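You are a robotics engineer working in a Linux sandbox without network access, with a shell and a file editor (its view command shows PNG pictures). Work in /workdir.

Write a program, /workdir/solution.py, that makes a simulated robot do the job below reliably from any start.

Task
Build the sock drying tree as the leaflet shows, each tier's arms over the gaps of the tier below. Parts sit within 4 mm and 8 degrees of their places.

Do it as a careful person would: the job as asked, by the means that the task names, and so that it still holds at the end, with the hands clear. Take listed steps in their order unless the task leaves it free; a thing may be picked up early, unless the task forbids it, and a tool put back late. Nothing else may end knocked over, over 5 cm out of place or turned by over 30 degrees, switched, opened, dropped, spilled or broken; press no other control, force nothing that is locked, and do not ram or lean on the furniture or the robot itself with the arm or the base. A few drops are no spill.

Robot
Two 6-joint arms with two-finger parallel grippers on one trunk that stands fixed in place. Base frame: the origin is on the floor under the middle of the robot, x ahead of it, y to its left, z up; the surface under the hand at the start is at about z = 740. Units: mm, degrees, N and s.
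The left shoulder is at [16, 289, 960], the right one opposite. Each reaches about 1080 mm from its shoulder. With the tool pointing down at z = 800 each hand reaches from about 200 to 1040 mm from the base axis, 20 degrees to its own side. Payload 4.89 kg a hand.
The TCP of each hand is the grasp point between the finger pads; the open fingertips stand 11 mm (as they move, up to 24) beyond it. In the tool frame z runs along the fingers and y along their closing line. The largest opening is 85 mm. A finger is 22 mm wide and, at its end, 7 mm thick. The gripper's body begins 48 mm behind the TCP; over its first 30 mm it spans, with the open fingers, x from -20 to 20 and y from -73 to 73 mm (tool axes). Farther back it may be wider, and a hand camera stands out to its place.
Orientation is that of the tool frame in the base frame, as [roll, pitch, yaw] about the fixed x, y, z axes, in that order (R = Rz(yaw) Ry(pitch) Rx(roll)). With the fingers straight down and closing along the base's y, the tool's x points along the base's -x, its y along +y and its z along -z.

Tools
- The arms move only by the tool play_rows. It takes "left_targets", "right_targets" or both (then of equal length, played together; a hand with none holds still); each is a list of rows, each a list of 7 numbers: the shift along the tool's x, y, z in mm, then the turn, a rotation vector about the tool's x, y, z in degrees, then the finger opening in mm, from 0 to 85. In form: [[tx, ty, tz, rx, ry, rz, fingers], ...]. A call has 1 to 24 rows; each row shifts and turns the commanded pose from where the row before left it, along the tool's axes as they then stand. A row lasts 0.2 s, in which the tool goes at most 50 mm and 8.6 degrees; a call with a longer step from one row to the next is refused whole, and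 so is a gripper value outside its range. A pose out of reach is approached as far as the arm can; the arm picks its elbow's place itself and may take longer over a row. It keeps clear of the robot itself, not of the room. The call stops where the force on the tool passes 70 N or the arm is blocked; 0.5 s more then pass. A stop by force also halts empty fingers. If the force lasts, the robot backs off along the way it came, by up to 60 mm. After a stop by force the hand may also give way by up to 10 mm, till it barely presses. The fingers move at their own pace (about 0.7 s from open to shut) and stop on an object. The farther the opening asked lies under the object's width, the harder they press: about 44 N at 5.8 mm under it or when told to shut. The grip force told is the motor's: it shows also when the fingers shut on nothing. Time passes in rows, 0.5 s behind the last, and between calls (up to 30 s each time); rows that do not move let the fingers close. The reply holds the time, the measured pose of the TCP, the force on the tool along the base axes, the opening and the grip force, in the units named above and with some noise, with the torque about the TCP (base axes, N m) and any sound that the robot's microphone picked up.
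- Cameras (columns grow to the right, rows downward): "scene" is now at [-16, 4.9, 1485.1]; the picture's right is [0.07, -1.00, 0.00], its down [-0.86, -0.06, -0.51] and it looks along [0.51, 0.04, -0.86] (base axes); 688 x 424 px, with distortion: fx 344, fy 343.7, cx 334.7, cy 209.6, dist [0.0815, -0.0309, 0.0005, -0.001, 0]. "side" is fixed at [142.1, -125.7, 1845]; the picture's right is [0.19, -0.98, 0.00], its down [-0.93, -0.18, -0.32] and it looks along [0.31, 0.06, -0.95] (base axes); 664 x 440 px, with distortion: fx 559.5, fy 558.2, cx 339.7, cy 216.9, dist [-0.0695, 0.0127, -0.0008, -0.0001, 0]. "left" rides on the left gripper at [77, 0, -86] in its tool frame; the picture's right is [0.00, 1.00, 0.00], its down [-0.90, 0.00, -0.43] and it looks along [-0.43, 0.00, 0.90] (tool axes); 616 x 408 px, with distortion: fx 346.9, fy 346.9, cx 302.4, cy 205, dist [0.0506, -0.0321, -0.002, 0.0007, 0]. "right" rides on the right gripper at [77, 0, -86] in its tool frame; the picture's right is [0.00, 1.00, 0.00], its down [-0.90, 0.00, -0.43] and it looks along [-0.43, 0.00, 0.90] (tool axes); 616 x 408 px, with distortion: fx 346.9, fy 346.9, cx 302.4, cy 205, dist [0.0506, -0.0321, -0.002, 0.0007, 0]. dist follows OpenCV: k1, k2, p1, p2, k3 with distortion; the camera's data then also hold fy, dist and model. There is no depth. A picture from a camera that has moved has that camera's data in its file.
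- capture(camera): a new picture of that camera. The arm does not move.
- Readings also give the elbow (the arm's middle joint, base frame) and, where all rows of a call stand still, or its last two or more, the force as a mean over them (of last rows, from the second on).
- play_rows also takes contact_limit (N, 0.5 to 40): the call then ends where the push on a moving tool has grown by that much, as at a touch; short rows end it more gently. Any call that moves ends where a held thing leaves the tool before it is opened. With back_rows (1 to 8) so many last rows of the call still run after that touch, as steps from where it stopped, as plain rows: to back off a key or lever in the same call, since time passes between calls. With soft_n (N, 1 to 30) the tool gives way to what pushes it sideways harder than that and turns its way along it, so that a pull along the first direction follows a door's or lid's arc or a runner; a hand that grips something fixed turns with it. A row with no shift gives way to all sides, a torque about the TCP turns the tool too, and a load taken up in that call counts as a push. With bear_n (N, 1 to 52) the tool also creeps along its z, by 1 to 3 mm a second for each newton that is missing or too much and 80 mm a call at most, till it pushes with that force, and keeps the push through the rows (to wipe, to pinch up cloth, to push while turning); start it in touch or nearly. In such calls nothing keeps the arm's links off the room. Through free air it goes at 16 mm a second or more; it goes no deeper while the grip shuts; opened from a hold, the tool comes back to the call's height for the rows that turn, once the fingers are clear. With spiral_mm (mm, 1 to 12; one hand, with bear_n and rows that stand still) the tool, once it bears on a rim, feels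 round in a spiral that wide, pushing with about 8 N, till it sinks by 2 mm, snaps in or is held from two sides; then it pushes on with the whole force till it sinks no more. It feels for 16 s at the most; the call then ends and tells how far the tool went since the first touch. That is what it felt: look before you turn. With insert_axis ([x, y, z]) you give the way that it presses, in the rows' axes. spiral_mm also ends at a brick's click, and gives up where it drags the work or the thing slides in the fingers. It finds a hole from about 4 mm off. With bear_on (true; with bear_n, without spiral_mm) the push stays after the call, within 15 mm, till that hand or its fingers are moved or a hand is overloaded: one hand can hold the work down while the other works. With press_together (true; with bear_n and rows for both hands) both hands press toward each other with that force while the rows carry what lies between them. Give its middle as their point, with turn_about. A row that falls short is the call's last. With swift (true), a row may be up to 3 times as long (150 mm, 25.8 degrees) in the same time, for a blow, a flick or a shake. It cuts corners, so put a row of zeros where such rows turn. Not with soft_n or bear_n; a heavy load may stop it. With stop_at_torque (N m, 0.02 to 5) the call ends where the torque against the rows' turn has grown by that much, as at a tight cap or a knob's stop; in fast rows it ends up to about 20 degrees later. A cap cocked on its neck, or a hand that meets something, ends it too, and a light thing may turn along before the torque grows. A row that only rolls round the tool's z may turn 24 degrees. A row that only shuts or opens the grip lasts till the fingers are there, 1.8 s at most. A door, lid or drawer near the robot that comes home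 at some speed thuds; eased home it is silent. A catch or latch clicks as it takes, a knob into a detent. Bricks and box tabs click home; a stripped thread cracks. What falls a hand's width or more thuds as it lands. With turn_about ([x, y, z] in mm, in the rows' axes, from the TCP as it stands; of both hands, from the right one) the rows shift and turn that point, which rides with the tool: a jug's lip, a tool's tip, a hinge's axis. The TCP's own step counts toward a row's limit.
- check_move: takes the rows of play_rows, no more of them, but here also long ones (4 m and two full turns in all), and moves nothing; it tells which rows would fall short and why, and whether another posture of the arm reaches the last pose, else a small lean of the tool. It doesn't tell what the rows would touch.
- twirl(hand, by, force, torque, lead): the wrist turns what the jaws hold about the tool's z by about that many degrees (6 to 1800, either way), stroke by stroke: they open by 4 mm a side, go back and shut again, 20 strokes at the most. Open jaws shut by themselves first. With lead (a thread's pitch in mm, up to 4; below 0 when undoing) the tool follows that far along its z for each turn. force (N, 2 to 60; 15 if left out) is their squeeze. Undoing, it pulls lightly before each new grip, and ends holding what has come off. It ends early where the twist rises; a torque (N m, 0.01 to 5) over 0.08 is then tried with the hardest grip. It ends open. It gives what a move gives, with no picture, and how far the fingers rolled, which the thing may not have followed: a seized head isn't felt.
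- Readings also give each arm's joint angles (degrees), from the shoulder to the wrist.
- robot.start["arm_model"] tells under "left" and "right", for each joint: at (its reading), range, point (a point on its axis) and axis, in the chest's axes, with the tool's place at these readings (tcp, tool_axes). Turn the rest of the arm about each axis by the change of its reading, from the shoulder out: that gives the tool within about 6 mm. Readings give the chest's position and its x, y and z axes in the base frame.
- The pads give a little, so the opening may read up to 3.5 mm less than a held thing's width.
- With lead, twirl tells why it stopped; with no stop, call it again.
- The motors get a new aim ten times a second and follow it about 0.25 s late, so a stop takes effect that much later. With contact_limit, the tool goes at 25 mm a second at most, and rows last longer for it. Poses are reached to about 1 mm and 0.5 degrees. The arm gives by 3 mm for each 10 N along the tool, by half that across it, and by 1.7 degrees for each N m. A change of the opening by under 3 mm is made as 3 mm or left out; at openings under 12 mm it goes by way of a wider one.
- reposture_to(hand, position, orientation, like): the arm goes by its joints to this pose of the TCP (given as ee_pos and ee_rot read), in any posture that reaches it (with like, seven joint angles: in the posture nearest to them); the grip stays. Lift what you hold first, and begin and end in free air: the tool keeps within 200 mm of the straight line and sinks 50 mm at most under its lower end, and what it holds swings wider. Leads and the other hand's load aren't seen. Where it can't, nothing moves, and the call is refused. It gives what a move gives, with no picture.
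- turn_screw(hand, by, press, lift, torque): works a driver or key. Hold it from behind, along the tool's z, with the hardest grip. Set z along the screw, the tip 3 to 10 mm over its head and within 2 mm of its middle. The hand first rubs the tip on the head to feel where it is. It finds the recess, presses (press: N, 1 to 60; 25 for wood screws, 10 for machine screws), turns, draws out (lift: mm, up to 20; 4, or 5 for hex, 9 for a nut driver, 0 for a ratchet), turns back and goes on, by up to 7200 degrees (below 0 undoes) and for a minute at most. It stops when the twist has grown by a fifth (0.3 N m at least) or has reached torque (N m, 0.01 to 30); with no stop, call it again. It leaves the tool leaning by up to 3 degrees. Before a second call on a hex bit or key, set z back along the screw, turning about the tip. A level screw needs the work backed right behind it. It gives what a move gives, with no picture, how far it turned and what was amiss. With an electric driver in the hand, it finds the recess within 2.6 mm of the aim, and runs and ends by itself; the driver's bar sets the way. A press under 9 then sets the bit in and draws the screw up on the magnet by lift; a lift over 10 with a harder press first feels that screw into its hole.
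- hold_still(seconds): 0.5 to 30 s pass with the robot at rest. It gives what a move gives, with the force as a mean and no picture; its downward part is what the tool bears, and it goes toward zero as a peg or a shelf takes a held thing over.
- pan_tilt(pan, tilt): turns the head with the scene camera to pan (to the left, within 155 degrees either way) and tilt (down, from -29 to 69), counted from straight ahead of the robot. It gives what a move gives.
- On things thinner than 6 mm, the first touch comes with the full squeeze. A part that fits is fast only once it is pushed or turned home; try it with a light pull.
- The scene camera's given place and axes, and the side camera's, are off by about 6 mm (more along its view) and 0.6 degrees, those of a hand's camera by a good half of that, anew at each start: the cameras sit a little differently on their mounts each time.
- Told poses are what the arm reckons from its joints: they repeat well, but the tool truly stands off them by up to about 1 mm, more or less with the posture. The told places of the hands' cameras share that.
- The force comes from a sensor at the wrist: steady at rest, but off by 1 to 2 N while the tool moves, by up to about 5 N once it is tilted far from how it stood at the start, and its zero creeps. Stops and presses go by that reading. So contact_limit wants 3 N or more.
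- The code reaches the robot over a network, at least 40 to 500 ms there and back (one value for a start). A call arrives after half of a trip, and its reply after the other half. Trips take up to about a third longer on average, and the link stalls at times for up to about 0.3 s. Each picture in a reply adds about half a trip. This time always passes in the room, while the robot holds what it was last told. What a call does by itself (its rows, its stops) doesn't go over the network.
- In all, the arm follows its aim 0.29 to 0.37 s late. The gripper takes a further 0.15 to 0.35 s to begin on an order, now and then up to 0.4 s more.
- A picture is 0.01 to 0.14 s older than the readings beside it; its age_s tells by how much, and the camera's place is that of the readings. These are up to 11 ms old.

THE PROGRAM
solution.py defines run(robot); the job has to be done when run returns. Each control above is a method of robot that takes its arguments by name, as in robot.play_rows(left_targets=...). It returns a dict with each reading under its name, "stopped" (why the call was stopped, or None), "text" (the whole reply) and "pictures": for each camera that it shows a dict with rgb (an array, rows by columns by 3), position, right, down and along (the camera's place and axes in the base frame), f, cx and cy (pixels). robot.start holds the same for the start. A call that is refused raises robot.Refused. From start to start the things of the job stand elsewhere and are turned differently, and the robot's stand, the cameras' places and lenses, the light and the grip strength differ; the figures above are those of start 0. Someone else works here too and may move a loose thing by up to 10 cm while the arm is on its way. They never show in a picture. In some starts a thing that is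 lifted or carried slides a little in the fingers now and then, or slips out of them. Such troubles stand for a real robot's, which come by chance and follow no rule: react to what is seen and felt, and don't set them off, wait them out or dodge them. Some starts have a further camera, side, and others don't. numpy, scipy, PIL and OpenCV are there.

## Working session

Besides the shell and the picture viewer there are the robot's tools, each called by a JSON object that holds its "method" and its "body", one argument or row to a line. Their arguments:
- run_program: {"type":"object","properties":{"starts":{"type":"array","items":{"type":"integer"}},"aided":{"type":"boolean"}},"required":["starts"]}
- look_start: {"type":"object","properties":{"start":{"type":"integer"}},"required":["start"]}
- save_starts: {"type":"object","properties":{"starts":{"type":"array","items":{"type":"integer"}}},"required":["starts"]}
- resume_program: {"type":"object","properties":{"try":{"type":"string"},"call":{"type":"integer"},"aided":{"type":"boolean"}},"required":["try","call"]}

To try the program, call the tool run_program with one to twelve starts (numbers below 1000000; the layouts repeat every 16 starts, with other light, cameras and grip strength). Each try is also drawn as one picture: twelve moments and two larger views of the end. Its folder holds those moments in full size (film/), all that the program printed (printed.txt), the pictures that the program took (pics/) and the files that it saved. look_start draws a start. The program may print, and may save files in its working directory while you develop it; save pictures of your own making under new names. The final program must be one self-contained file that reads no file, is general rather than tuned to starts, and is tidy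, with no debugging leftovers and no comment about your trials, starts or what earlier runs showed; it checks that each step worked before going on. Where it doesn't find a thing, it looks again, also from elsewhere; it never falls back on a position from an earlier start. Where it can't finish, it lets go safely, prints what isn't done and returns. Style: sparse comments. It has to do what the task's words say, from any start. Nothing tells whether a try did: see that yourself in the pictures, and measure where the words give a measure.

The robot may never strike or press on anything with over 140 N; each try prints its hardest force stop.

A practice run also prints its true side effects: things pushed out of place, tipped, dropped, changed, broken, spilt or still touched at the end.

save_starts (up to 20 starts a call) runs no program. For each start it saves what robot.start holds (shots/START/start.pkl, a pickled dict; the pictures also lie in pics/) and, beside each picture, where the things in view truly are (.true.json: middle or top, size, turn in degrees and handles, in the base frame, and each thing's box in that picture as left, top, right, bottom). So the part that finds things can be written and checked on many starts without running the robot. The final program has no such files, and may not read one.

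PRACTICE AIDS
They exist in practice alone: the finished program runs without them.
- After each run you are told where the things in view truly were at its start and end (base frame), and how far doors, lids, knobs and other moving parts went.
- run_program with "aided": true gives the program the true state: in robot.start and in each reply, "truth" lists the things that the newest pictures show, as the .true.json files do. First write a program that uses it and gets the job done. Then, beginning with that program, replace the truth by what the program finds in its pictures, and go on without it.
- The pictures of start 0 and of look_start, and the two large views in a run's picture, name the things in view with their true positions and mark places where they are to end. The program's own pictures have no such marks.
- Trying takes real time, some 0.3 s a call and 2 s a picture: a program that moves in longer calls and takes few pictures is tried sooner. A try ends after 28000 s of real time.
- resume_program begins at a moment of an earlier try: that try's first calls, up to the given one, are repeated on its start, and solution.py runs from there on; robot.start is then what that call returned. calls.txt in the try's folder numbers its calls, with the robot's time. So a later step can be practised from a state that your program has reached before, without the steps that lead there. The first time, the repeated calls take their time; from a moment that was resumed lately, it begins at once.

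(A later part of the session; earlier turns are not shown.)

```bash
cd /workdir/dev; cat a_vision.py
```

```text
"""Builds the sock drying tree: foot, three stems with three arms each, finial.

Parts are located by fitting edge models to pictures of the hand cameras. Poses are 4x4 matrices
in the base frame; units are mm, degrees and N.
"""
from contextlib import suppress
from copy import copy
from itertools import chain, product

import cv2
import numpy as np
from scipy.spatial.transform import Rotation

X, Y, Z = np.eye(3)
RANDOM = np.random.default_rng(0)


# ---------------------------------------------------------------- geometry

def unit(v):
    v = np.asarray(v, float)
    return v / (np.linalg.norm(v, axis=-1, keepdims=True) + 1e-12)


def pose(p=(0, 0, 0), R=np.eye(3)):
    T = np.eye(4)
    T[:3, :3], T[:3, 3] = R, p
    return T


def rotation(vector):
    return Rotation.from_rotvec(vector, degrees=True).as_matrix()


def rotvec(R):
    return Rotation.from_matrix(R).as_rotvec(degrees=True)


def turn(axis, angle):
    return pose(R=rotation(np.asarray(axis, float) * angle))


def frame(p, z, x):
    z = unit(z)
    y = unit(np.cross(z, x))
    return pose(p, np.c_[np.cross(y, z), y, z])


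def inverse(T):
    return pose(-T[:3, :3].T @ T[:3, 3], T[:3, :3].T)


def apply(T, points):
    return np.asarray(points) @ T[:3, :3].T + T[:3, 3]


def heading(angle):
    return np.array([np.cos(np.radians(angle)), np.sin(np.radians(angle)), 0.0])


def bearing(v):
    return np.degrees(np.arctan2(v[1], v[0]))


def wrap(angle, period=360.0):
    return (angle + period / 2) % period - period / 2


def angle_between(a, b):
    return np.degrees(np.arccos(np.clip(unit(a) @ unit(b), -1, 1)))


def distance(A, B):
    return np.linalg.norm(A[:3, 3] - B[:3, 3])


def nudged(T, step, about):
    """T after a shift and turn (6 numbers) given in the frame `about`."""
    return about @ pose(step[:3], rotation(step[3:])) @ inverse(about) @ T


# ---------------------------------------------------------------- shapes

class Shape:
    """A part made of turned bodies: its solid, and edge samples with the normals of both faces."""

    def __init__(self, name, tint):
        self.name, self.tint = name, tint
        self.bodies = []
        self.edges = np.zeros((0, 4, 3))
        self.crease = np.zeros(0, bool)
        self.solid = np.zeros(0, bool)
        self.size = 0.0

    def turned(self, profile, at=np.eye(4), sides=48, creases=(), hole=False, gap=2.0, bore=-np.inf):
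        """Adds the (radius, height) profile revolved about the z axis of `at`."""
        profile = np.array(profile, float)
        run = np.diff(profile, axis=0)
        normal = unit(np.c_[run[:, 1], -run[:, 0]])
        pitch = 360 / sides
        stretch = 1 / np.cos(np.radians(pitch / 2))
        rows = []
        for j, (r, h) in enumerate(profile[:-1]):
            def face(i, angle):
                return normal[i, 0] * heading(angle) + normal[i, 1] * Z

            if j and r and run[j - 1, 0] * run[j, 1] > run[j - 1, 1] * run[j, 0]:
                count = max(12, int(2 * np.pi * r / gap))
                for angle in (np.arange(count) + 0.5) * 360 / count:
                    flat = angle - wrap(angle, pitch) if sides < 12 else angle
                    point = r / np.cos(np.radians(angle - flat)) * heading(angle) + h * Z
                    rows.append(([point, heading(flat + 90), face(j - 1, flat), face(j, flat)], j in creases))
            count = int(np.linalg.norm(run[j]) / gap) if run[j, 1] and not hole else 0
            for angle in np.arange(sides) * pitch:
                out = stretch * heading(angle + pitch / 2)
                for s in (np.arange(count) + 0.5) / max(count, 1):
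                    point = (r + s * run[j, 0]) * out + (h + s * run[j, 1]) * Z
                    along = unit(run[j, 0] * out + run[j, 1] * Z)
                    rows.append(([point, along, face(j, angle), face(j, angle + pitch)], False))
        edges = np.array([row[0] for row in rows]) @ at[:3, :3].T
        edges[:, 0] += at[:3, 3]
        self.edges = np.concatenate([self.edges, edges])
        self.size = np.linalg.norm(self.edges[:, 0], axis=1).max() + 3
        self.crease = np.r_[self.crease, [row[1] for row in rows]]
        self.solid = np.r_[self.solid, [not hole] * len(rows)]
        if not hole:
            wall = profile[profile[:, 0] > 0]
            self.bodies.append((inverse(at), np.maximum.accumulate(wall[:, 1]), wall[:, 0], bore))
        return self

    def without(self, low, high):
        """The same part with no edge samples between these heights."""
        rest = copy(self)
        keep = (self.edges[:, 0, 2] < low) | (self.edges[:, 0, 2] > high)
        rest.edges, rest.crease, rest.solid = self.edges[keep], self.crease[keep], self.solid[keep]
        return rest

    def contains(self, points, margin=0.0):
        inside = np.zeros(points.shape[:-1], bool)
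        for local, heights, radii, bore in self.bodies:
            q = apply(local, points)
            r = np.hypot(q[..., 0], q[..., 1]) - margin
            near = (r < radii.max()) & (r + 2 * margin > bore)
            near &= (q[..., 2] > heights[0] - margin) & (q[..., 2] < heights[-1] + margin)
            inside[near] |= r[near] < np.interp(q[..., 2][near], heights, radii)
        return inside


class Boxes:
    def __init__(self, boxes):
        self.boxes = np.array(boxes, float)
        self.size = np.linalg.norm(abs(self.boxes).max(1), axis=1).max()

    def contains(self, points, margin=0.0):
        inside = np.zeros(points.shape[:-1], bool)
        for low, high in self.boxes:
            inside |= ((points > low - margin) & (points < high + margin)).all(-1)
        return inside

    def corners(self):
        return self.surface(1e3)

    def surface(self, gap=4.0):
        points = []
        for low, high in self.boxes:
            axes = [np.linspace(a, b, int((b - a) / gap) + 2) for a, b in zip(low, high)]
            grid = np.stack(np.meshgrid(*axes), -1).reshape(-1, 3)
            points.append(grid[((grid == low) | (grid == high)).any(1)])
        return np.concatenate(points)


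def fingertip(opening):
    """How far the fingertips stand beyond the TCP."""
    return np.interp(opening, [0, 15, 30, 45, 60, 75, 85], [24.4, 24.3, 23.5, 21.8, 19, 14.8, 11])


def gripper(opening):
    half, tip = opening / 2, fingertip(opening)
    boxes = [[(-20, -45, -80), (20, 45, -46)], [(-38, -38, -190), (38, 38, -76)],
             [(-60, -20, -108), (-36, 20, -66)], [(36, -16, -116), (100, 16, -88)]]
    for low, high in [[(-8, half, tip - 3), (8, half + 7, tip)],
                      [(-11, half, tip - 38), (11, half + 7, tip - 3)],
                      [(-8, half + 7, tip - 45), (8, half + 12, tip - 6)],
                      [(-15, half + 3, tip - 58), (15, half + 30, tip - 38)],
                      [(-19, 0, -70), (19, min(half + 50, 73), tip - 58)]]:
        boxes += [[low, high], [(low[0], -high[1], low[2]), (high[0], -low[1], high[2])]]
    return Boxes(boxes)


# A part's origin is the point that meets the mouth of its socket; z points out of the socket.
# The foot's origin is the mouth of its hub. x is normal to a flat of the hexagon.
HUB_HEIGHT = 36.0
STEM_PITCH = 60.0
TUBES = [turn(Z, 120 * k) @ pose((36, 0, 31)) @ turn(Y, 45) for k in range(3)]
HEX_MOUTH = [(12, 0), (9.15, 0), (7.55, -1.6), (7.55, -6)]

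FOOT = (Shape('foot', 'white')
        .turned([(20, -16), (20, 0), (0, 0)], creases=(1,), gap=3.0)
        .turned([(87, -36), (92, -18), (0, -18)], gap=4.0, bore=84)
        .turned(HEX_MOUTH, sides=6, creases=(2,), hole=True, gap=1.0))

SOCKET = Shape('socket', 'white').turned(HEX_MOUTH, sides=6, creases=(2,), hole=True, gap=0.7)

STEM = (Shape('stem', 'green')
        .turned([(0, 0), (14, 0), (14, STEM_PITCH), (0, STEM_PITCH)], creases=(2,))
        .turned([(0, -18), (6.3, -18), (7.2, -17), (7.2, 0), (0, 0)], sides=6)
        .turned(HEX_MOUTH, pose(STEM_PITCH * Z), sides=6, creases=(2,), hole=True, gap=1.5))
for tube in TUBES:
    STEM.turned([(9.5, -32), (9.5, 0), (0, 0)], tube, creases=(1,))
    STEM.turned([(9, 0), (7.7, 0), (6.25, -1.4), (6.25, -6)], tube, creases=(2,), hole=True)

ARM_PROFILE = [(0, -24), (5.2, -24), (6, -23.2), (6, 94), (9, 97.5), (9, 103), (6, 106.5), (0, 108)]
ARM = Shape('arm', 'wood').turned(ARM_PROFILE)
ARM_ENDS = Shape('arm', 'wood').turned(ARM_PROFILE, gap=0.8).without(-22, 93)

FINIAL_HEAD = [(14, 0), (14, 4), (9, 8), (13.5, 14), (15, 18), (15, 22), (12.8, 26.5), (9, 29), (0, 32)]
FINIAL = Shape('finial', 'wood').turned([(0, -12), (6.4, -12), (7.2, -11), (7.2, 0), *FINIAL_HEAD])
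CUP_PROFILE = [(19, -12), (19, 0), (0, 0)]
CUP = Shape('cup', 'wood').turned(CUP_PROFILE)
FINIAL_IN_CUP = Shape('finial', 'wood').turned([(0, 0), *FINIAL_HEAD]).turned(CUP_PROFILE)

LEAFLET = Boxes([[(0.36 * z - 20, -225, z), (210, 225, z + 56)] for z in range(0, 280, 56)])


# ---------------------------------------------------------------- pictures

def ramp(value, low, high):
    return np.clip((value - low) / (high - low), 0, 1)


def sample(image, uv):
    flat = uv.reshape(-1, 2).astype(np.float32)
    padded = np.concatenate([flat, np.zeros((-len(flat) % 512, 2), np.float32)]).reshape(-1, 512, 2)
    values = cv2.remap(image, padded, None, cv2.INTER_LINEAR, borderMode=cv2.BORDER_REPLICATE)
    return values.reshape((-1,) + image.shape[2:])[:len(flat)].reshape(uv.shape[:-1] + image.shape[2:])


class View:
    """One picture with its camera's pose and the things that may stand in front of the parts."""

    def __init__(self, picture, mount=np.eye(4), balance=(1, 1, 1), screens=()):
        self.told = frame(picture['position'], picture['along'], picture['right'])
        self.pose = self.told @ mount
        self.focal = np.array([picture['f'], picture.get('fy', picture['f'])])
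        self.centre = np.array([picture['cx'], picture['cy']])
        self.dist = np.array(picture.get('dist', np.zeros(5)), float)
        self.screens = list(screens)
        self.rgb = cv2.GaussianBlur(picture['rgb'].astype(np.float32), (0, 0), 0.7) * np.float32(balance)
        self.size = np.array(self.rgb.shape[1::-1])
        self.level = np.log(self.rgb + 25)
        self.vivid = self.rgb + 3 * cv2.GaussianBlur(self.rgb - self.rgb.mean(2, keepdims=True), (0, 0), 0.5)
        r, g, b = cv2.split(cv2.GaussianBlur(self.rgb, (0, 0), 0.8) + 4)
        self.tints = {
            'green': ramp((g - r) / g, 0.10, 0.22) * ramp((g - b) / g, 0.0, 0.08),
            'wood': ramp((r - b) / r, 0.14, 0.28) * ramp((r - g) / r, -0.02, 0.04) * ramp(r, 25, 50),
            'white': ramp(b / b.mean(), 0.9, 1.3)}

    @property
    def eye(self):
        return self.pose[:3, 3]

    def pixels(self, points):
        q = (points - self.eye) @ self.pose[:3, :3]
        x, y = (np.clip(q[..., i] / np.maximum(q[..., 2], 1), -1.7, 1.7) for i in (0, 1))
        k1, k2, p1, p2, k3 = self.dist
        r2 = np.minimum(x * x + y * y, 2.5)
        k = 1 + r2 * (k1 + r2 * (k2 + r2 * k3))
        return self.centre + self.focal * np.stack([x * k + 2 * p1 * x * y + p2 * (r2 + 2 * x * x),
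                                                    y * k + p1 * (r2 + 2 * y * y) + 2 * p2 * x * y], -1)

    def shows(self, uv, border=4):
        return ((uv > border) & (uv < self.size - 1 - border)).all(-1)

    def outline(self, shape, T, others=()):
        """Visible edge points, their outward normals in the picture, and which are silhouettes."""
        edges = shape.edges
        to_eye = apply(inverse(T), self.eye) - edges[:, 0]
        a, b = ((edges[:, i] * to_eye).sum(1) > 0 for i in (2, 3))
        keep = (a != b) | (a & b & shape.crease)
        edges, rim = edges[keep] @ T[:3, :3].T, ((a != b) & shape.solid)[keep]
        points = edges[:, 0] + T[:3, 3]
        uv = self.pixels(points)
        reach = unit(self.eye - points)[:, None] * np.geomspace(3, 260, 70)[:, None]
        before, behind = points[:, None] + reach, points[:, None] - reach
        before = np.where(((before - self.eye) @ self.pose[:3, 2] > 30)[..., None], before, before[:, :1])
        seen = self.shows(uv) & ~shape.contains(apply(inverse(T), before), -0.4).any(1)
        for other, at in [*others, *self.screens]:
            margin = 1.0 if isinstance(other, Boxes) else -0.2
            seen[seen] = ~other.contains(apply(inverse(at), before[seen]), margin).any(1)
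            if other is shape is ARM:
                seen[seen] = ~other.contains(apply(inverse(at), behind[seen]), 2.5).any(1)
        along = self.pixels(points + edges[:, 1]) - uv
        length = np.linalg.norm(along, axis=1)
        normals = unit(along)[:, ::-1] * (1, -1)
        normals *= np.sign(((self.pixels(points + edges[:, 2] + edges[:, 3]) - uv) * normals).sum(1) + 1e-9)[:, None]
        seen &= length > 0.3 * self.focal[0] / np.linalg.norm(points - self.eye, axis=1)
        return points[seen], normals[seen], rim[seen]

    def nearest_edges(self, uv, normals, reach):
        """Offset to the strongest edge along each normal, and a 0..1 measure of its strength."""
        steps = np.arange(-reach - 0.5, reach + 0.51, 0.5)
        line = uv[:, None] + steps[:, None] * normals[:, None]
        side = (normals[:, ::-1] * (1, -1))[:, None]
        colour = sum(sample(self.vivid, line + k * side) for k in (-1, 0, 1)) / 3
        slope = np.linalg.norm(colour[:, 2:] - colour[:, :-2], axis=2)
        steps = steps[1:-1]
        peaks = (slope[:, 1:-1] >= slope[:, :-2]) & (slope[:, 1:-1] > slope[:, 2:])
        best = (slope[:, 1:-1] * peaks / (1 + (steps[1:-1] / reach * 1.5) ** 2)).argmax(1) + 1
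        rows = np.arange(len(uv))
        before, top, after = (slope[rows, best + k] for k in (-1, 0, 1))
        offset = steps[best] + 0.25 * np.clip((after - before) / (2 * top - before - after + 1e-6), -1, 1)
        relative = top / (colour[rows, best + 1].mean(1) + 40)
        return offset, peaks.any(1) * relative ** 2 / (relative ** 2 + 0.06 ** 2)

    def likeness(self, tint, uv, normals, rim, width):
        """How much each pixel looks like an edge of a part of that tint, from 0 to 1."""
        inner, outer = uv - width * normals, uv + width * normals
        contrast = np.linalg.norm(sample(self.level, inner) - sample(self.level, outer), axis=-1)
        a, b = sample(self.tints[tint], inner), sample(self.tints[tint], outer)
        return np.where(rim, a * (1 - 0.3 * b), np.maximum(a, b)) * contrast / (contrast + 0.15) * self.shows(uv)


class Guess:
    """A part's supposed pose, and how far it may shift and turn along the axes of `about`."""

    def __init__(self, shape, T, spread, about=None):
        self.shape, self.pose, self.spread = shape, T, np.array(spread, float)
        self.about = pose(T[:3, 3]) if about is None else about
        self.prior = T
        self.fit = 0.0
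        self.support = 0

    def drift(self):
        D = inverse(self.about) @ self.pose @ inverse(self.prior) @ self.about
        return np.r_[D[:3, 3], rotvec(D[:3, :3])]

    def pivot(self):
        return pose(apply(self.pose @ inverse(self.prior), self.about[:3, 3]), self.about[:3, :3])


def in_front(guess, guesses, standing):
    return [(g.shape, g.pose) for g in guesses if g is not guess] + list(standing)


def search(views, guess, others=(), count=1500):
    """Moves the guess to the pose within its spread that matches the pictures best."""
    steps, spread = np.zeros((1, 6)), guess.spread.copy()
    about, start = guess.pivot(), guess.pose
    for width in (3.0, 2.2, 1.6, 1.1, 0.8):
        lead = nudged(start, steps[0], about)
        trials = steps[RANDOM.integers(len(steps), size=count)] + RANDOM.normal(size=(count, 6)) * spread
        trials[:len(steps)] = steps
        turns = rotation(trials[:, 3:]) @ rotation(steps[0, 3:]).T
        score, total = np.zeros(count), 1e-6
        for view in views:
            points, normals, rim = view.outline(guess.shape, lead, others)
            if len(points) < 5:
                continue
            some = np.unique(np.linspace(0, len(points) - 1, 130).astype(int))
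            local = apply(inverse(about), points[some]) - steps[0, :3]
            moved = apply(about, local @ turns.transpose(0, 2, 1) + trials[:, None, :3])
            pixels = max(1.3, width * view.focal[0] / np.linalg.norm(points.mean(0) - view.eye))
            score += len(points) * view.likeness(guess.shape.tint, view.pixels(moved), normals[some], rim[some],
                                                 pixels).mean(1)
            total += len(points)
        score = score / total - 0.003 * ((trials / guess.spread) ** 2).sum(1)
        steps = trials[np.argsort(-score)[:25]]
        spread *= 0.45
    guess.pose = nudged(start, steps[0], about)
    return guess


def twist_rows(gradient, points, about):
    R = about[:3, :3]
    return np.c_[gradient @ R, np.radians(np.cross(points - about[:3, 3], gradient)) @ R]


def refine(views, guesses, standing=(), slack=(0.6, 0.1), mount_slack=None, reaches=(4, 3, 2, 1.5, 1.5)):
    """Fits all guesses to all views at once. Each camera may be off by `slack` (mm, degrees), and
    all of them together by `mount_slack`, whose share is returned. Shading makes a round part look
    slimmer, so each silhouette may also swell or shrink by some pixels."""
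    pairs = [(i, j) for i in range(len(guesses)) for j in range(len(views))]
    spreads = np.concatenate([g.spread for g in guesses] + [np.repeat(slack, 3)] * len(views)
                             + [np.repeat(mount_slack or (1e-3, 1e-3), 3), np.full(len(pairs), 0.7)])
    offsets, swells = np.zeros((len(views) + 1, 6)), np.zeros(len(pairs))
    origins = [view.pose for view in views]
    for reach in reaches:
        blocks, misses, weights, owners = [np.zeros((0, len(spreads)))], [[]], [[]], [[]]
        for k, (i, j) in enumerate(pairs):
            guess, view = guesses[i], views[j]
            points, normals, rim = view.outline(guess.shape, guess.pose, in_front(guess, guesses, standing))
            if len(points) < 5:
                continue
            uv = view.pixels(points)
            miss, strength = view.nearest_edges(uv + swells[k] * rim[:, None] * normals, normals, reach)
            gradient = np.stack([((view.pixels(points + 0.1 * e) - uv) * normals).sum(1) / 0.1 for e in np.eye(3)], 1)
            block = np.zeros((len(points), len(guesses) + len(offsets), 6))
            block[:, i] = twist_rows(gradient, points, guess.pivot())
            block[:, len(guesses) + j] = block[:, -1] = -twist_rows(gradient, points, view.pose)
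            blocks.append(np.c_[block.reshape(len(points), -1), np.outer(rim, np.eye(len(pairs))[k])])
            misses.append(miss)
            weights.append(strength)
            owners.append([i] * len(points))
        J, miss, strength, owner = (np.concatenate(a) for a in (blocks, misses, weights, owners))
        state = np.concatenate([g.drift() for g in guesses] + [offsets.ravel(), swells])
        step = np.zeros(len(spreads))
        for scale in reach * np.array([0.6, 0.45, 0.35, 0.3]):
            w = strength / (1 + ((miss - J @ step) / scale) ** 2) ** 2 / 0.6 ** 2
            step = np.linalg.solve(J.T @ (J * w[:, None]) + np.diag(spreads ** -2.0),
                                   J.T @ (w * miss) - state / spreads ** 2)
        agrees = (abs(miss - J @ step) < 0.8) * strength
        swells += step[-len(pairs):]
        step = step[:-len(pairs)].reshape(-1, 6)
        for i, guess in enumerate(guesses):
            guess.pose = nudged(guess.pose, step[i], guess.pivot())
            guess.support = int((owner == i).sum())
            guess.fit = agrees[owner == i].sum() / max(guess.support, 20)
        offsets += step[len(guesses):]
        for view, origin, offset in zip(views, origins, offsets[:-1] + offsets[-1]):
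            view.pose = origin @ pose(offset[:3], rotation(offset[3:]))
    for view, origin in zip(views, origins):
        view.fitted, view.pose = view.pose, origin
    return pose(offsets[-1, :3], rotation(offsets[-1, 3:]))


def best_fit(views, rivals, standing=(), **options):
    for guess in rivals:
        refine(views, [guess], standing, **options)
    return max(rivals, key=lambda guess: guess.fit)
```

```bash
cd /workdir/dev; cat b_find.py
```

```text
# ---------------------------------------------------------------- spotting parts

TABLE_BOX = ((150, -650), (850, 650))


class Plan:
    """A picture redrawn as the level plane at height z, seen from above."""

    def __init__(self, view, z, cell, box=TABLE_BOX):
        self.z, self.cell, self.low = z, cell, np.array(box[0], float)
        xs, ys = (np.arange(a, b, cell) for a, b in zip(*box))
        points = np.stack([*np.meshgrid(xs, ys, indexing='ij'), np.full((len(xs), len(ys)), z)], -1)
        self.uv = view.pixels(points).astype(np.float32)
        self.seen = view.shows(self.uv) & ((points - view.eye) @ view.pose[:3, 2] > 0)

    def of(self, image):
        return cv2.remap(image, self.uv, None, cv2.INTER_LINEAR) * self.seen

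    def beside(self, image, way):
        """The image as it is that far off each place."""
        move = np.c_[np.eye(2), -way[1::-1] / self.cell]
        return cv2.warpAffine(image, move, image.shape[1::-1], borderMode=cv2.BORDER_REPLICATE)

    def step(self, image, inner, outer):
        """How far the image falls from the inner offset to the outer one, at most 1."""
        return np.clip((self.beside(image, inner) - self.beside(image, outer)) / 0.35, -0.3, 1)

    def ring(self, image, inner, outer, sector=None):
        n = int(outer / self.cell) + 1
        x, y = np.mgrid[-n:n + 1, -n:n + 1] * self.cell
        kernel = (np.hypot(x, y) >= inner) & (np.hypot(x, y) <= outer)
        if sector is not None:
            kernel &= abs(wrap(np.degrees(np.arctan2(y, x)) - sector)) < 23
        return cv2.filter2D(image, -1, np.float32(kernel / kernel.sum()), borderType=cv2.BORDER_CONSTANT)

    def along(self, image, angle, length):
        n = int(length / 2 / self.cell)
        kernel = np.zeros((2 * n + 1, 2 * n + 1), np.float32)
        np.add.at(kernel, tuple(np.rint(n + np.outer(heading(angle)[:2], np.linspace(-n, n, 6 * n))).astype(int)), 1)
        return cv2.filter2D(np.float32(image), -1, kernel / kernel.sum(), borderType=cv2.BORDER_CONSTANT)

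    def peaks(self, score, least, apart, most=12):
        score, found = score.copy(), []
        while len(found) < most and score.max() > least:
            i, j = np.unravel_index(score.argmax(), score.shape)
            found.append((np.r_[self.low + self.cell * np.array([i, j]), self.z], (i, j)))
            cv2.circle(score, (int(j), int(i)), int(apart / self.cell), 0, -1)
        return found


def table_edge(view, table, foot):
    """The y at which the wooden top ends on the right; a wall with fittings stands beyond it."""
    plan = Plan(view, table, 4.0, ((foot[0] - 100, foot[1] - 850), (foot[0] + 450, foot[1] - 430)))
    yellow = plan.of(view.level[..., 0] - view.level[..., 2])
    step = np.convolve(np.median(yellow[:, 6:] - yellow[:, :-6], 0), np.ones(5) / 5, 'same')
    return plan.low[1] + plan.cell * (step.argmax() + 3) if step.max() > 0.08 else foot[1] - 560


def spot_leaflet(view, table, foot):
    """The middle of the leaflet's lower edge behind the foot, with x pointing away from its face."""
    plan = Plan(view, table, 4.0, (foot[:2] + (60, -420), foot[:2] + (520, 420)))
    blue = plan.of(view.level[..., 2] * 2 - view.level[..., 0])
    best, found = 0.0, pose((foot[0] + 250, foot[1], table))
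    for angle in range(-24, 25, 3):
        behind, before = (plan.beside(blue, side * heading(angle)) for side in (8, -8))
        score = plan.along(np.clip(behind - before, -0.1, 0.25), angle + 90, 420)
        if score.max() > max(best, 0.1):
            best, found = score.max(), pose(plan.peaks(score, 0, 0, 1)[0][0]) @ turn(Z, angle)
    return found


def spot_foot(view, table):
    """Pale discs of the foot's size, best first."""
    plan = Plan(view, table + 18, 3.0)
    blue = plan.of(view.level[..., 2] * 2 - view.level[..., 0])
    steps = [(plan.ring(blue, 80, 89, a) - plan.ring(blue, 96, 106, a))
             * (plan.ring(np.float32(plan.seen), 80, 106, a) > 0.99) for a in range(0, 360, 45)]
    score = np.clip(steps, -0.3, 0.3).mean(0) / 0.3 * plan.ring(plan.of(view.tints['white']), 30, 85)
    return [pose((*p[:2], table + HUB_HEIGHT)) for p, _ in plan.peaks(score, 0.2, 100, 3)]


def white_balance(view, foot):
    """Channel gains that make the foot's dish white."""
    dish = apply(foot, [55 * heading(a) - 28 * Z for a in range(0, 360, 10)])
    white = np.median(sample(view.rgb, view.pixels(dish)), 0)
    return white.mean() / white


def spot_green(view, z, box):
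    plan = Plan(view, z, 2.5, box)
    green = plan.of(view.tints['green'])
    return [pose(p) for p, _ in plan.peaks(plan.ring(green, 0, 30) - 0.5 * plan.ring(green, 55, 70), 0.25, 50)]


def wood_plan(view, z, box):
    """A plan with its wooden places and their yellowness, which falls at shadows and at other things."""
    plan = Plan(view, z, 2.0, box)
    yellow = np.log(np.maximum(cv2.GaussianBlur(view.rgb[..., 0] - view.rgb[..., 2], (0, 0), 0.6), 0) + 12)
    wood = plan.of(view.tints['wood']) * cv2.erode(np.uint8(plan.seen), np.ones((15, 15)))
    return plan, wood, cv2.GaussianBlur(plan.of(yellow), (0, 0), 0.7)


def spot_knobs(view, z, box):
    """Round wooden things of the finial's size, best first."""
    plan, wood, yellow = wood_plan(view, z, box)
    rim = [np.max([plan.step(yellow, 8 * heading(a), r * heading(a)) for r in (15, 19, 24)], 0) for a in range(0, 360, 30)]
    score = np.sort(rim, 0)[:10].mean(0) * plan.ring(wood, 0, 12) ** 2
    return [pose(p) for p, _ in plan.peaks(score, 0.3, 28, 6)]


def spot_bars(view, z, box):
    """Wooden bars of an arm's size, best first: their middles, with z along them."""
    plan, wood, yellow = wood_plan(view, z, box)
    best, angles = np.zeros_like(wood), np.zeros_like(wood)
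    for angle in range(0, 180, 2):
        ridge = wood * np.minimum(*(plan.step(yellow, 0 * X, side * heading(angle + 90)) for side in (-8, 8)))
        ahead = plan.along(ridge, angle, 44)
        thirds = [plan.beside(ahead, s * heading(angle)) for s in (-90, -44, 0, 44, 90)]
        score = np.mean(thirds[1:4], 0) - 0.3 * np.maximum(np.maximum(thirds[0], thirds[4]), 0)
        angles[score > best] = angle
        best = np.maximum(best, score)
    bars = []
    while len(bars) < 12 and best.max() > 0.4:
        middle, (i, j) = plan.peaks(best, 0, 0, 1)[0]
        bars.append(frame(middle, heading(angles[i, j]), Z))
        ends = [np.array([j, i]) + side * heading(angles[i, j])[1::-1] * 100 / plan.cell for side in (-1, 1)]
        cv2.line(best, *(tuple(map(int, end)) for end in ends), 0, 9)
    return bars


# ---------------------------------------------------------------- loose parts

GOOD_FIT = 0.55
HOLD_AT = {STEM: 48.0, ARM: 42.0, FINIAL: 20.0}
MIDDLE = {STEM: 28.0, ARM: 42.0, FINIAL: 20.0}
STORED_AT = {STEM: 23.0, ARM: 22.0, FINIAL: 17.7}


def middle(shape, T):
    return apply(T, MIDDLE[shape] * Z)


def lowest(shape, T):
    return apply(T, shape.edges[:, 0])[:, 2].min()


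def end_for_end(T):
    return T @ pose(2 * MIDDLE[ARM] * Z) @ turn(X, 180)


def green_rests(views, starts, count=8):
    """Unlike poses near these in which a stem lies on green in all views, best first."""
    points = STEM.edges[STEM.crease | (STEM.edges[:, 0, 2] < -16), 0][::5] - MIDDLE[STEM] * Z
    turns, places = np.array(starts)[:, :3, :3], np.array([middle(STEM, T) for T in starts])
    seeds = np.arange(len(starts))
    for play in (9.0, 6.0, 4.0, 2.5, 1.5):
        noise = RANDOM.normal(size=(len(seeds), 120, 6)) * np.linspace(0, 1.2 * play, 120)[:, None]
        turns = rotation(noise[..., 3:].reshape(-1, 3)).reshape(len(seeds), -1, 3, 3) @ turns[:, None]
        places = places[:, None] + noise[..., :3]
        moved = points @ turns.swapaxes(2, 3) + places[:, :, None]
        score = sum(sample(view.tints['green'], view.pixels(moved)).mean(2) for view in views)
        turns, places = turns[seeds, score.argmax(1)], places[seeds, score.argmax(1)]
    rests, thirds = [], rotation(np.outer((0, 120, 240), Z))
    for i in np.argsort(-score.max(1)):
        if all(np.linalg.norm(rotvec(T[:3, :3].T @ turns[i] @ thirds), axis=1).min() > 25 for T in rests):
            rests.append(pose(places[i], turns[i]) @ pose(-MIDDLE[STEM] * Z))
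    return rests[:count]


class Finder:
    """Finds loose parts, stored or astray, in pictures."""

    def __init__(self, table, tree):
        self.table, self.tree = table, tree

    def marks(self, view, shape, box=TABLE_BOX):
        spot, height = {STEM: (spot_green, 45), ARM: (spot_bars, 20), FINIAL: (spot_knobs, 30)}[shape]
        return [T for T in spot(view, self.table + height, box) if not self.is_tree(view, T[:3, 3])]

    def is_tree(self, view, point):
        """Whether it is the tree that shows at the point's place in the picture."""
        ray = point + np.outer(np.arange(15, 330, 4), unit(view.eye - point))
        return any(shape.contains(apply(inverse(T), ray), 2).any() for shape, T in self.tree[1:])

    def stored(self, shape, T):
        """T set true at the height of its rack or cup if it is nearly so, else None."""
        axis = unit(T[:3, 2] * (1, 1, 0)) if shape is ARM else Z
        true = frame(middle(shape, T) - MIDDLE[shape] * axis, axis, T[:3, 0] + 1e-6 * T[:3, 1])
        rise = self.table + STORED_AT[shape] - true[2, 3]
        return pose(rise * Z) @ true if abs(rise) < 3 and angle_between(axis, T[:3, 2]) < 3 else None

    def astray(self, shape, T):
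        return self.stored(shape, T) is None

    def rests(self, views, shape, mark):
        """Poses in which a part at the mark may rest, the likeliest first, with the tilt that each allows."""
        def at(height, R):
            eye = views[0].eye
            p = eye + (mark[:3, 3] - eye) * (self.table + height - eye[2]) / (mark[2, 3] - eye[2])
            return pose(p, R[:3, :3]) @ pose(-MIDDLE[shape] * Z)

        if shape is ARM:
            yield at(20, mark), 4
            yield at(14, mark), 9
            yield at(30, mark), 14
            return
        for yaw in range(0, 120 if shape is STEM else 1, 30):
            yield at(STORED_AT[shape] + MIDDLE[shape], turn(Z, yaw)), 1.5
        if shape is STEM:
            lying = [at(28, turn(Z, yaw) @ turn(Y, tilt) @ turn(Z, 60)) for tilt in (66, 113) for yaw in range(0, 360, 20)]
            perched = [at(62, turn(heading(yaw), 18) @ turn(Z, roll)) for yaw in range(0, 360, 90) for roll in (0, 40, 80)]
            for T in green_rests(views, lying + perched):
                yield T, 6
        else:
            for (height, tilt), yaw in product(((17, 88), (26, 52)), range(0, 360, 45)):
                yield at(height, turn(Z, yaw) @ turn(Y, tilt)), 6

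    def fit(self, views, shape, T, spread, about, along):
        """Fits the part near T. An arm must also show its ends, which are sought `along` mm to both sides."""
        cupped = shape is not ARM and not self.astray(shape, T)
        model, cups = (FINIAL_IN_CUP, 0) if cupped and shape is FINIAL else (shape, cupped)
        trials = [Guess(model, T, spread, about) for _ in range(2)]
        search(views, trials[1], self.tree + [(CUP, T)] * cups, 600)
        for trial in trials:
            refine(views, [trial], self.tree + [(CUP, trial.pose)] * cups)
        guess = max(trials, key=lambda g: g.fit)
        if shape is not ARM or guess.fit < GOOD_FIT:
            return guess
        trials = [search(views, Guess(ARM_ENDS, P, (0.3, 0.3, along, 0.1, 0.1, 0.1), P), self.tree, 150)
                  for P in (guess.pose, end_for_end(guess.pose))]
        ends = best_fit(views, trials, self.tree, slack=(0.3, 0.05), reaches=(2, 1.5))
        guess = Guess(ARM, ends.pose, np.minimum(spread, 2), about)
        refine(views, [guess], self.tree)
        guess.fit = min(guess.fit, ends.fit + 0.14)
        return guess

    def best_at(self, views, shape, mark):
        best = None
        for T, tilt in self.rests(views, shape, mark):
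            centre = middle(shape, T)
            spread = (3, 3, 7, tilt, tilt, 2) if shape is ARM else (4, 4, 4, tilt, tilt, 14)
            guess = self.fit(views, shape, T, spread, frame(centre, views[0].eye - centre, X), 8.0)
            best = guess if best is None or guess.fit > best.fit else best
            if best.fit > (0.65 if shape is FINIAL else 0.76):
                break
        return best

    def parts(self, views, shape, marks):
        """Poses of the parts at these marks that both views show whole."""
        found = []
        for guess in sorted((self.best_at(views, shape, mark) for mark in marks), key=lambda g: -g.fit):
            points = apply(guess.pose, shape.edges[::10, 0])
            whole = all(view.shows(view.pixels(points)).all() for view in views)
            known = any(other.contains(apply(inverse(T), points), 1).mean() > 0.3
                        for other, T in self.tree + [(shape, T) for T in found])
            if guess.fit > GOOD_FIT + 0.05 and whole and not known:
                true = self.stored(shape, guess.pose)
                found.append(guess.pose if true is None else true)
        return found[:1] if shape is FINIAL else found

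    def again(self, view, shape, T):
        """The part's pose from close by, or None if it is no longer at T."""
        spread = (3, 3, 0.8, 0.5, 0.5, 7 if shape is STEM else 1.5)
        guess = self.fit([view], shape, T, spread, pose(apply(T, HOLD_AT[shape] * Z)), 1.5)
        if guess.fit < GOOD_FIT or guess.pose[:3, 2] @ T[:3, 2] < 0:
            return None
        return guess.pose if shape is STEM else frame(guess.pose[:3, 3], guess.pose[:3, 2], T[:3, 0])
```

```bash
cd /workdir/dev; cat c_motion.py; cat dbg.py x_lift.py
```

```text
# ---------------------------------------------------------------- hands

SLACK = np.array([4, 4, 3, 4, 4, 9])


class Trouble(Exception):
    """A step did not work; the part is looked for and tried again."""


def blend(A, B, s):
    return pose(A[:3, 3] + s * (B[:3, 3] - A[:3, 3]), A[:3, :3] @ rotation(s * rotvec(A[:3, :3].T @ B[:3, :3])))


def twist(A, B):
    return np.linalg.norm(rotvec(A[:3, :3].T @ B[:3, :3]))


def line(A, B, step=35.0, swing=7.5):
    count = int(max(distance(A, B) / step, twist(A, B) / swing)) + 1
    return [blend(A, B, (k + 1) / count) for k in range(count)]


def shifted(T, way):
    return pose(way) @ T


def raised(T, height):
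    return shifted(T, height * Z)


def upward(tool):
    """The way up that leaves a part midway between the open fingers."""
    return unit(Z - tool[2, 1] * tool[:3, 1])


class Hand:
    def __init__(self, robot, name):
        self.robot, self.name = robot, name
        self.side = 1 if name == 'left' else -1
        model = robot.start['arm_model'][name]
        self.used = [i for i, axis in enumerate(model['axis']) if any(axis)]
        chest = pose(robot.start['chest position'], np.array(robot.start['chest axes']).T)
        self.home = np.array(model['at'])[self.used]
        self.limits = np.array(model['range'])[self.used]
        self.hinges = apply(chest, model['point'])[self.used]
        self.axes = unit(np.array(model['axis'])[self.used] @ chest[:3, :3].T)
        self.home_tool = chest @ frame(model['tcp'], model['tool_axes'][2], model['tool_axes'][0])
        self.read(robot.start)
        self.aim, self.opening = self.pose, min(self.width, 85.0)
        self.lens = inverse(self.pose) @ View(robot.start['pictures'][name]).told
        self.mount, self.balance = np.eye(4), np.ones(3)
        self.load = None
        self.wall = -np.inf

    def read(self, reply):
        def value(key):
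            return np.array(reply[f'{self.name}_{key}'], float)

        self.pose = pose(value('ee_pos'), Rotation.from_euler('xyz', value('ee_rot'), degrees=True).as_matrix())
        self.joints = value('joint angles')[self.used]
        self.width = float(value('grip_width'))
        self.force = value('mean force' if f'{self.name}_mean force' in reply else 'contact_force')

    def forward(self, joints):
        """Tool pose, joint points and joint axes at these joint angles."""
        T, points, axes = np.eye(4), [], []
        for hinge, axis, R in zip(self.hinges, self.axes, rotation(self.axes * (joints - self.home)[:, None])):
            points.append(apply(T, hinge))
            axes.append(T[:3, :3] @ axis)
            T = T @ pose(hinge - R @ hinge, R)
        return T @ self.home_tool, np.array(points), np.array(axes)

    def solve(self, T):
        """Joint angles that reach T in the starting posture with the wrist off the wall, or None."""
        joints = self.home.copy()
        for _ in range(40):
            now, points, axes = self.forward(joints)
            pointing = now[:3, 2]
            miss = np.r_[(T[:3, 3] - now[:3, 3]) / 300, T[:3, 2] - pointing]
            if abs(miss).max() < 1e-3:
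                break
            J = np.c_[np.cross(axes, now[:3, 3] - points) / 300, np.cross(axes, pointing)][:5].T
            step = np.degrees(np.linalg.solve(J.T @ J + 1e-4 * np.eye(5), J.T @ miss))
            joints[:5] += step / max(1, abs(step).max() / 20)
        else:
            return None
        joints[5] = wrap(joints[5] + rotvec(T[:3, :3] @ now[:3, :3].T) @ axes[5])
        fits = (joints > self.limits[:, 0] + SLACK).all() and (joints < self.limits[:, 1] - SLACK).all()
        return joints if fits and 15 < joints[4] < 165 and points[3:, 1].min() > self.wall else None

    def bend(self, T):
        joints = self.solve(T)
        return np.inf if joints is None else joints[2]

    def swing(self, A, B):
        """A straight way from A to B on which the wrist turns the way round that its joints allow."""
        first, last = self.solve(A), self.solve(B)
        first = self.joints if first is None else first
        knots = [A] + [pose(A[:3, 3] + s * (B[:3, 3] - A[:3, 3]), self.forward(first + s * (last - first))[0][:3, :3])
                       for s in (0.25, 0.5, 0.75) if twist(A, B) > 30 or abs(last - first).max() > 90] + [B]
        return [T for a, b in zip(knots, knots[1:]) for T in line(a, b)]

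    def rows(self, path):
        steps = [inverse(a) @ b for a, b in zip([self.aim] + path, path)]
        return [[*map(float, D[:3, 3]), *map(float, rotvec(D[:3, :3])), float(self.opening)] for D in steps]

    def can_follow(self, path):
        knots = [path[i] for i in np.unique(np.linspace(0, len(path) - 1, 24).round().astype(int))]
        try:
            return 'short' not in self.robot.check_move(**{f'{self.name}_targets': self.rows(knots)})['text']
        except self.robot.Refused:
            return False

    def play(self, path, **options):
        """Follows the poses; returns why it stopped early, or None."""
        while path:
            count = int(np.ceil(len(path) / np.ceil(len(path) / 24)))
            part, path = path[:count], path[count:]
            try:
                reply = self.robot.play_rows(**{f'{self.name}_targets': self.rows(part)}, **options)
            except self.robot.Refused as refusal:
                raise Trouble(f'a move of the {self.name} hand was refused: {refusal}') from refusal
            self.read(reply)
            self.aim = self.pose if reply['stopped'] else part[-1]
            if reply['stopped']:
                return reply['stopped']
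        return None

    def refresh(self):
        self.read(self.robot.hold_still(seconds=0.5))

    def is_empty(self):
        return self.width < self.load.width - 4

    def check_load(self):
        if self.load and self.is_empty():
            raise Trouble(f'the {self.load.shape.name} slipped out')

    def follow(self, path):
        """Moves through free air and checks the arrival and the load."""
        goal = path[-1]
        for _ in range(3):
            stopped = self.play(path + [goal])
            self.check_load()
            if stopped:
                raise Trouble(f'the {self.name} hand was stopped: {stopped}')
            if distance(self.pose, goal) < 1.5 and twist(self.pose, goal) < 0.9:
                return
            self.aim = self.pose
            if distance(self.pose, goal) > 25:
                break
            path = line(self.pose, goal, 10)
        if distance(self.pose, goal) > 4:
            raise Trouble(f'the {self.name} hand fell short')

    def move(self, goal, step=35.0):
        self.follow(line(self.aim, goal, step))

    def grip(self, opening):
        self.opening = opening
        self.play([self.aim] * 3)

    def solids(self):
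        held = [(self.load.shape, self.pose @ self.load.grip)] if self.load else []
        return [(gripper(self.width), self.pose)] + held


class Load:
    """A part in the fingers: where it was taken from, and its pose in the tool's frame."""

    def __init__(self, step, source, tool, width=0.0):
        self.step, self.shape, self.source, self.width = step, step[0], source, width
        self.grip = inverse(tool) @ source
        self.tries = 0


# ================================================================ DEV ONLY
import pickle as _pk, time as _tm
np.set_printoptions(precision=2, suppress=True, linewidth=200)
_LOG = []
_F = open('log.txt', 'w')
_print = print
def print(*a, **k):
    _print(*a, file=_F, flush=True)
    if not str(a[0]).startswith(('  ', '>')): _print(*a, '@%d' % _STATE['calls'])
_STATE = {'t': 0, 'calls': 0}
_refine, _run = refine, run


_confirm = Job.confirm
def _conf(self, step, spread):
    seats = self.seats(step); part = _confirm(self, step, spread); e = inverse(min(seats, key=lambda T: twist(T, part.pose))) @ part.pose
    print('   seat', step[0].name, '%.2f' % part.fit, e[:3, 3].round(1), round(angle_between(e[:3, 2], Z), 1)); return part
Job.confirm = _conf


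def refine(views, guesses, standing=(), **kw):
    import sys
    before = [g.pose for g in guesses]
    out = _refine(views, guesses, standing, **kw)
    who = sys._getframe(1).f_code.co_name
    if who == 'best_fit': who = sys._getframe(2).f_code.co_name
    _LOG.append(dict(who=who, t=_STATE['t'], kw=kw, standing=[(s.name, T) for s, T in standing],
                     views=[dict(told=v.told, pose=v.pose, fitted=v.fitted, screens=[(b.boxes, T) for b, T in v.screens], balance=v.bal, sig=v.sig) for v in views],
                     guesses=[dict(name=g.shape.name, pose=g.pose, before=b, prior=g.prior, about=g.about, spread=g.spread, fit=g.fit, support=g.support) for g, b in zip(guesses, before)]))
    print('   fit#%d %s' % (len(_LOG) - 1, who), ' | '.join('%s %.2f/%d %s d%s' % (g.shape.name, g.fit, g.support, g.pose[:3, 3].round(1).tolist(), g.drift().round(1).tolist()) for g in guesses),
          ('mount %s %s' % (out[:3, 3], rotvec(out[:3, :3]))) if 'mount_slack' in kw else '')
    return out


_vinit = View.__init__
def _view_init(self, picture, mount=np.eye(4), balance=(1, 1, 1), screens=()):
    _vinit(self, picture, mount, balance, screens); self.bal = balance; self.sig = int(picture['rgb'][::7, ::11].astype(int).sum())
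View.__init__ = _view_init


def _trace(cls, name):
    f = getattr(cls, name)
    def g(self, *a, **k):
        def s(x):
            if isinstance(x, tuple): return '/'.join(s(y) for y in x)
            return getattr(x, 'name', None) or (str(x) if isinstance(x, (int, float, str)) else '.')
        print('>', name, *[s(x) for x in a], 't=%.0f call=%d cpu=%.0f' % (_STATE['t'], _STATE['calls'], _tm.process_time()))
        try:
            return f(self, *a, **k)
        except Trouble as e:
            print('  !!', name, e); raise
    setattr(cls, name, g)


for _n in _TRACED.split():
    if hasattr(Job, _n): _trace(Job, _n)
_play = Hand.play
def _hplay(self, path, **o):
    goal = path[-1]
    r = _play(self, path, **o)
    print('   play', self.name[0], len(path), o or '', self.pose[:3, 3], 'e', (self.pose[:3, 3] - goal[:3, 3]).round(1), '%.1f' % twist(self.pose, goal), 'F', self.force.round(1), 'w', self.width, r or '')
    return r
Hand.play = _hplay


class _Robot:
    def __init__(self, r): self._r = r; self.start = r.start; self.Refused = r.Refused
    def __getattr__(self, n):
        f = getattr(self._r, n)
        def g(**k):
            _STATE['calls'] += 1
            r = f(**k)
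            _STATE['t'] = r.get('time_s', _STATE['t'])
            if n == 'check_move' and 'short' in r['text']: print('   check:', r['text'][:230])
            extra = [l for l in r['text'].split('\n') if n != 'check_move' and n != 'capture' and not l.startswith(('left_', 'right_', 'chest', 'head', 'time', 'left joints', 'right joints'))]
            if extra: print('   extra:', extra)
            return r
        return g


def run(robot):
    try:
        _run(_Robot(robot))
    finally:
        _pk.dump(_LOG, open('fits.pkl', 'wb'))
        print('END t=%.0f calls=%d cpu=%.0f' % (_STATE['t'], _STATE['calls'], _tm.process_time()))

# ---- fault injection: stems and finial only, each dropped once just over its cup
STEPS[:] = [(STEM, None)] * 3 + [(FINIAL, None)]
_FA = {'done': set(), 'rng': None}
_follow0, _add0 = Hand.follow, Job.add
def _add1(self, step):
    if _FA['rng'] is None: _FA['rng'] = np.random.default_rng(int(self.robot.start['pictures']['scene']['rgb'].sum()) + _SEED)
    _FA['k'] = len(self.tree) - 1
    return _add0(self, step)
Job.add = _add1
def _follow1(self, path):
    import sys
    if self.load and sys._getframe(1).f_code.co_name == 'pick' and _FA['k'] not in _FA['done']:
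        rng = _FA['rng']; _FA['done'].add(_FA['k'])
        up = raised(self.aim, rng.uniform(26, 60)); side = shifted(up, rng.uniform(3, 10) * heading(rng.uniform(0, 360))) @ turn(Y, rng.normal() * 6)
        self.play(line(self.aim, up, 8) + line(up, side, 8))
        self.grip(self.width + 22); self.grip(0.0)
        odd = [(t['centre'], t['yaw'], t['tilt']) for t in self.robot._r.capture(camera='scene').get('truth', []) + self.robot._r.capture(camera=self.name).get('truth', []) if t['name'] in ('tree stem', 'wooden finial') and t['tilt'] > 3]
        print('INJ', self.load.shape.name, _FA['k'], sorted(set(map(str, odd))))
        self.check_load()
    return _follow0(self, path)
Hand.follow = _follow1
_SEED = 1
```

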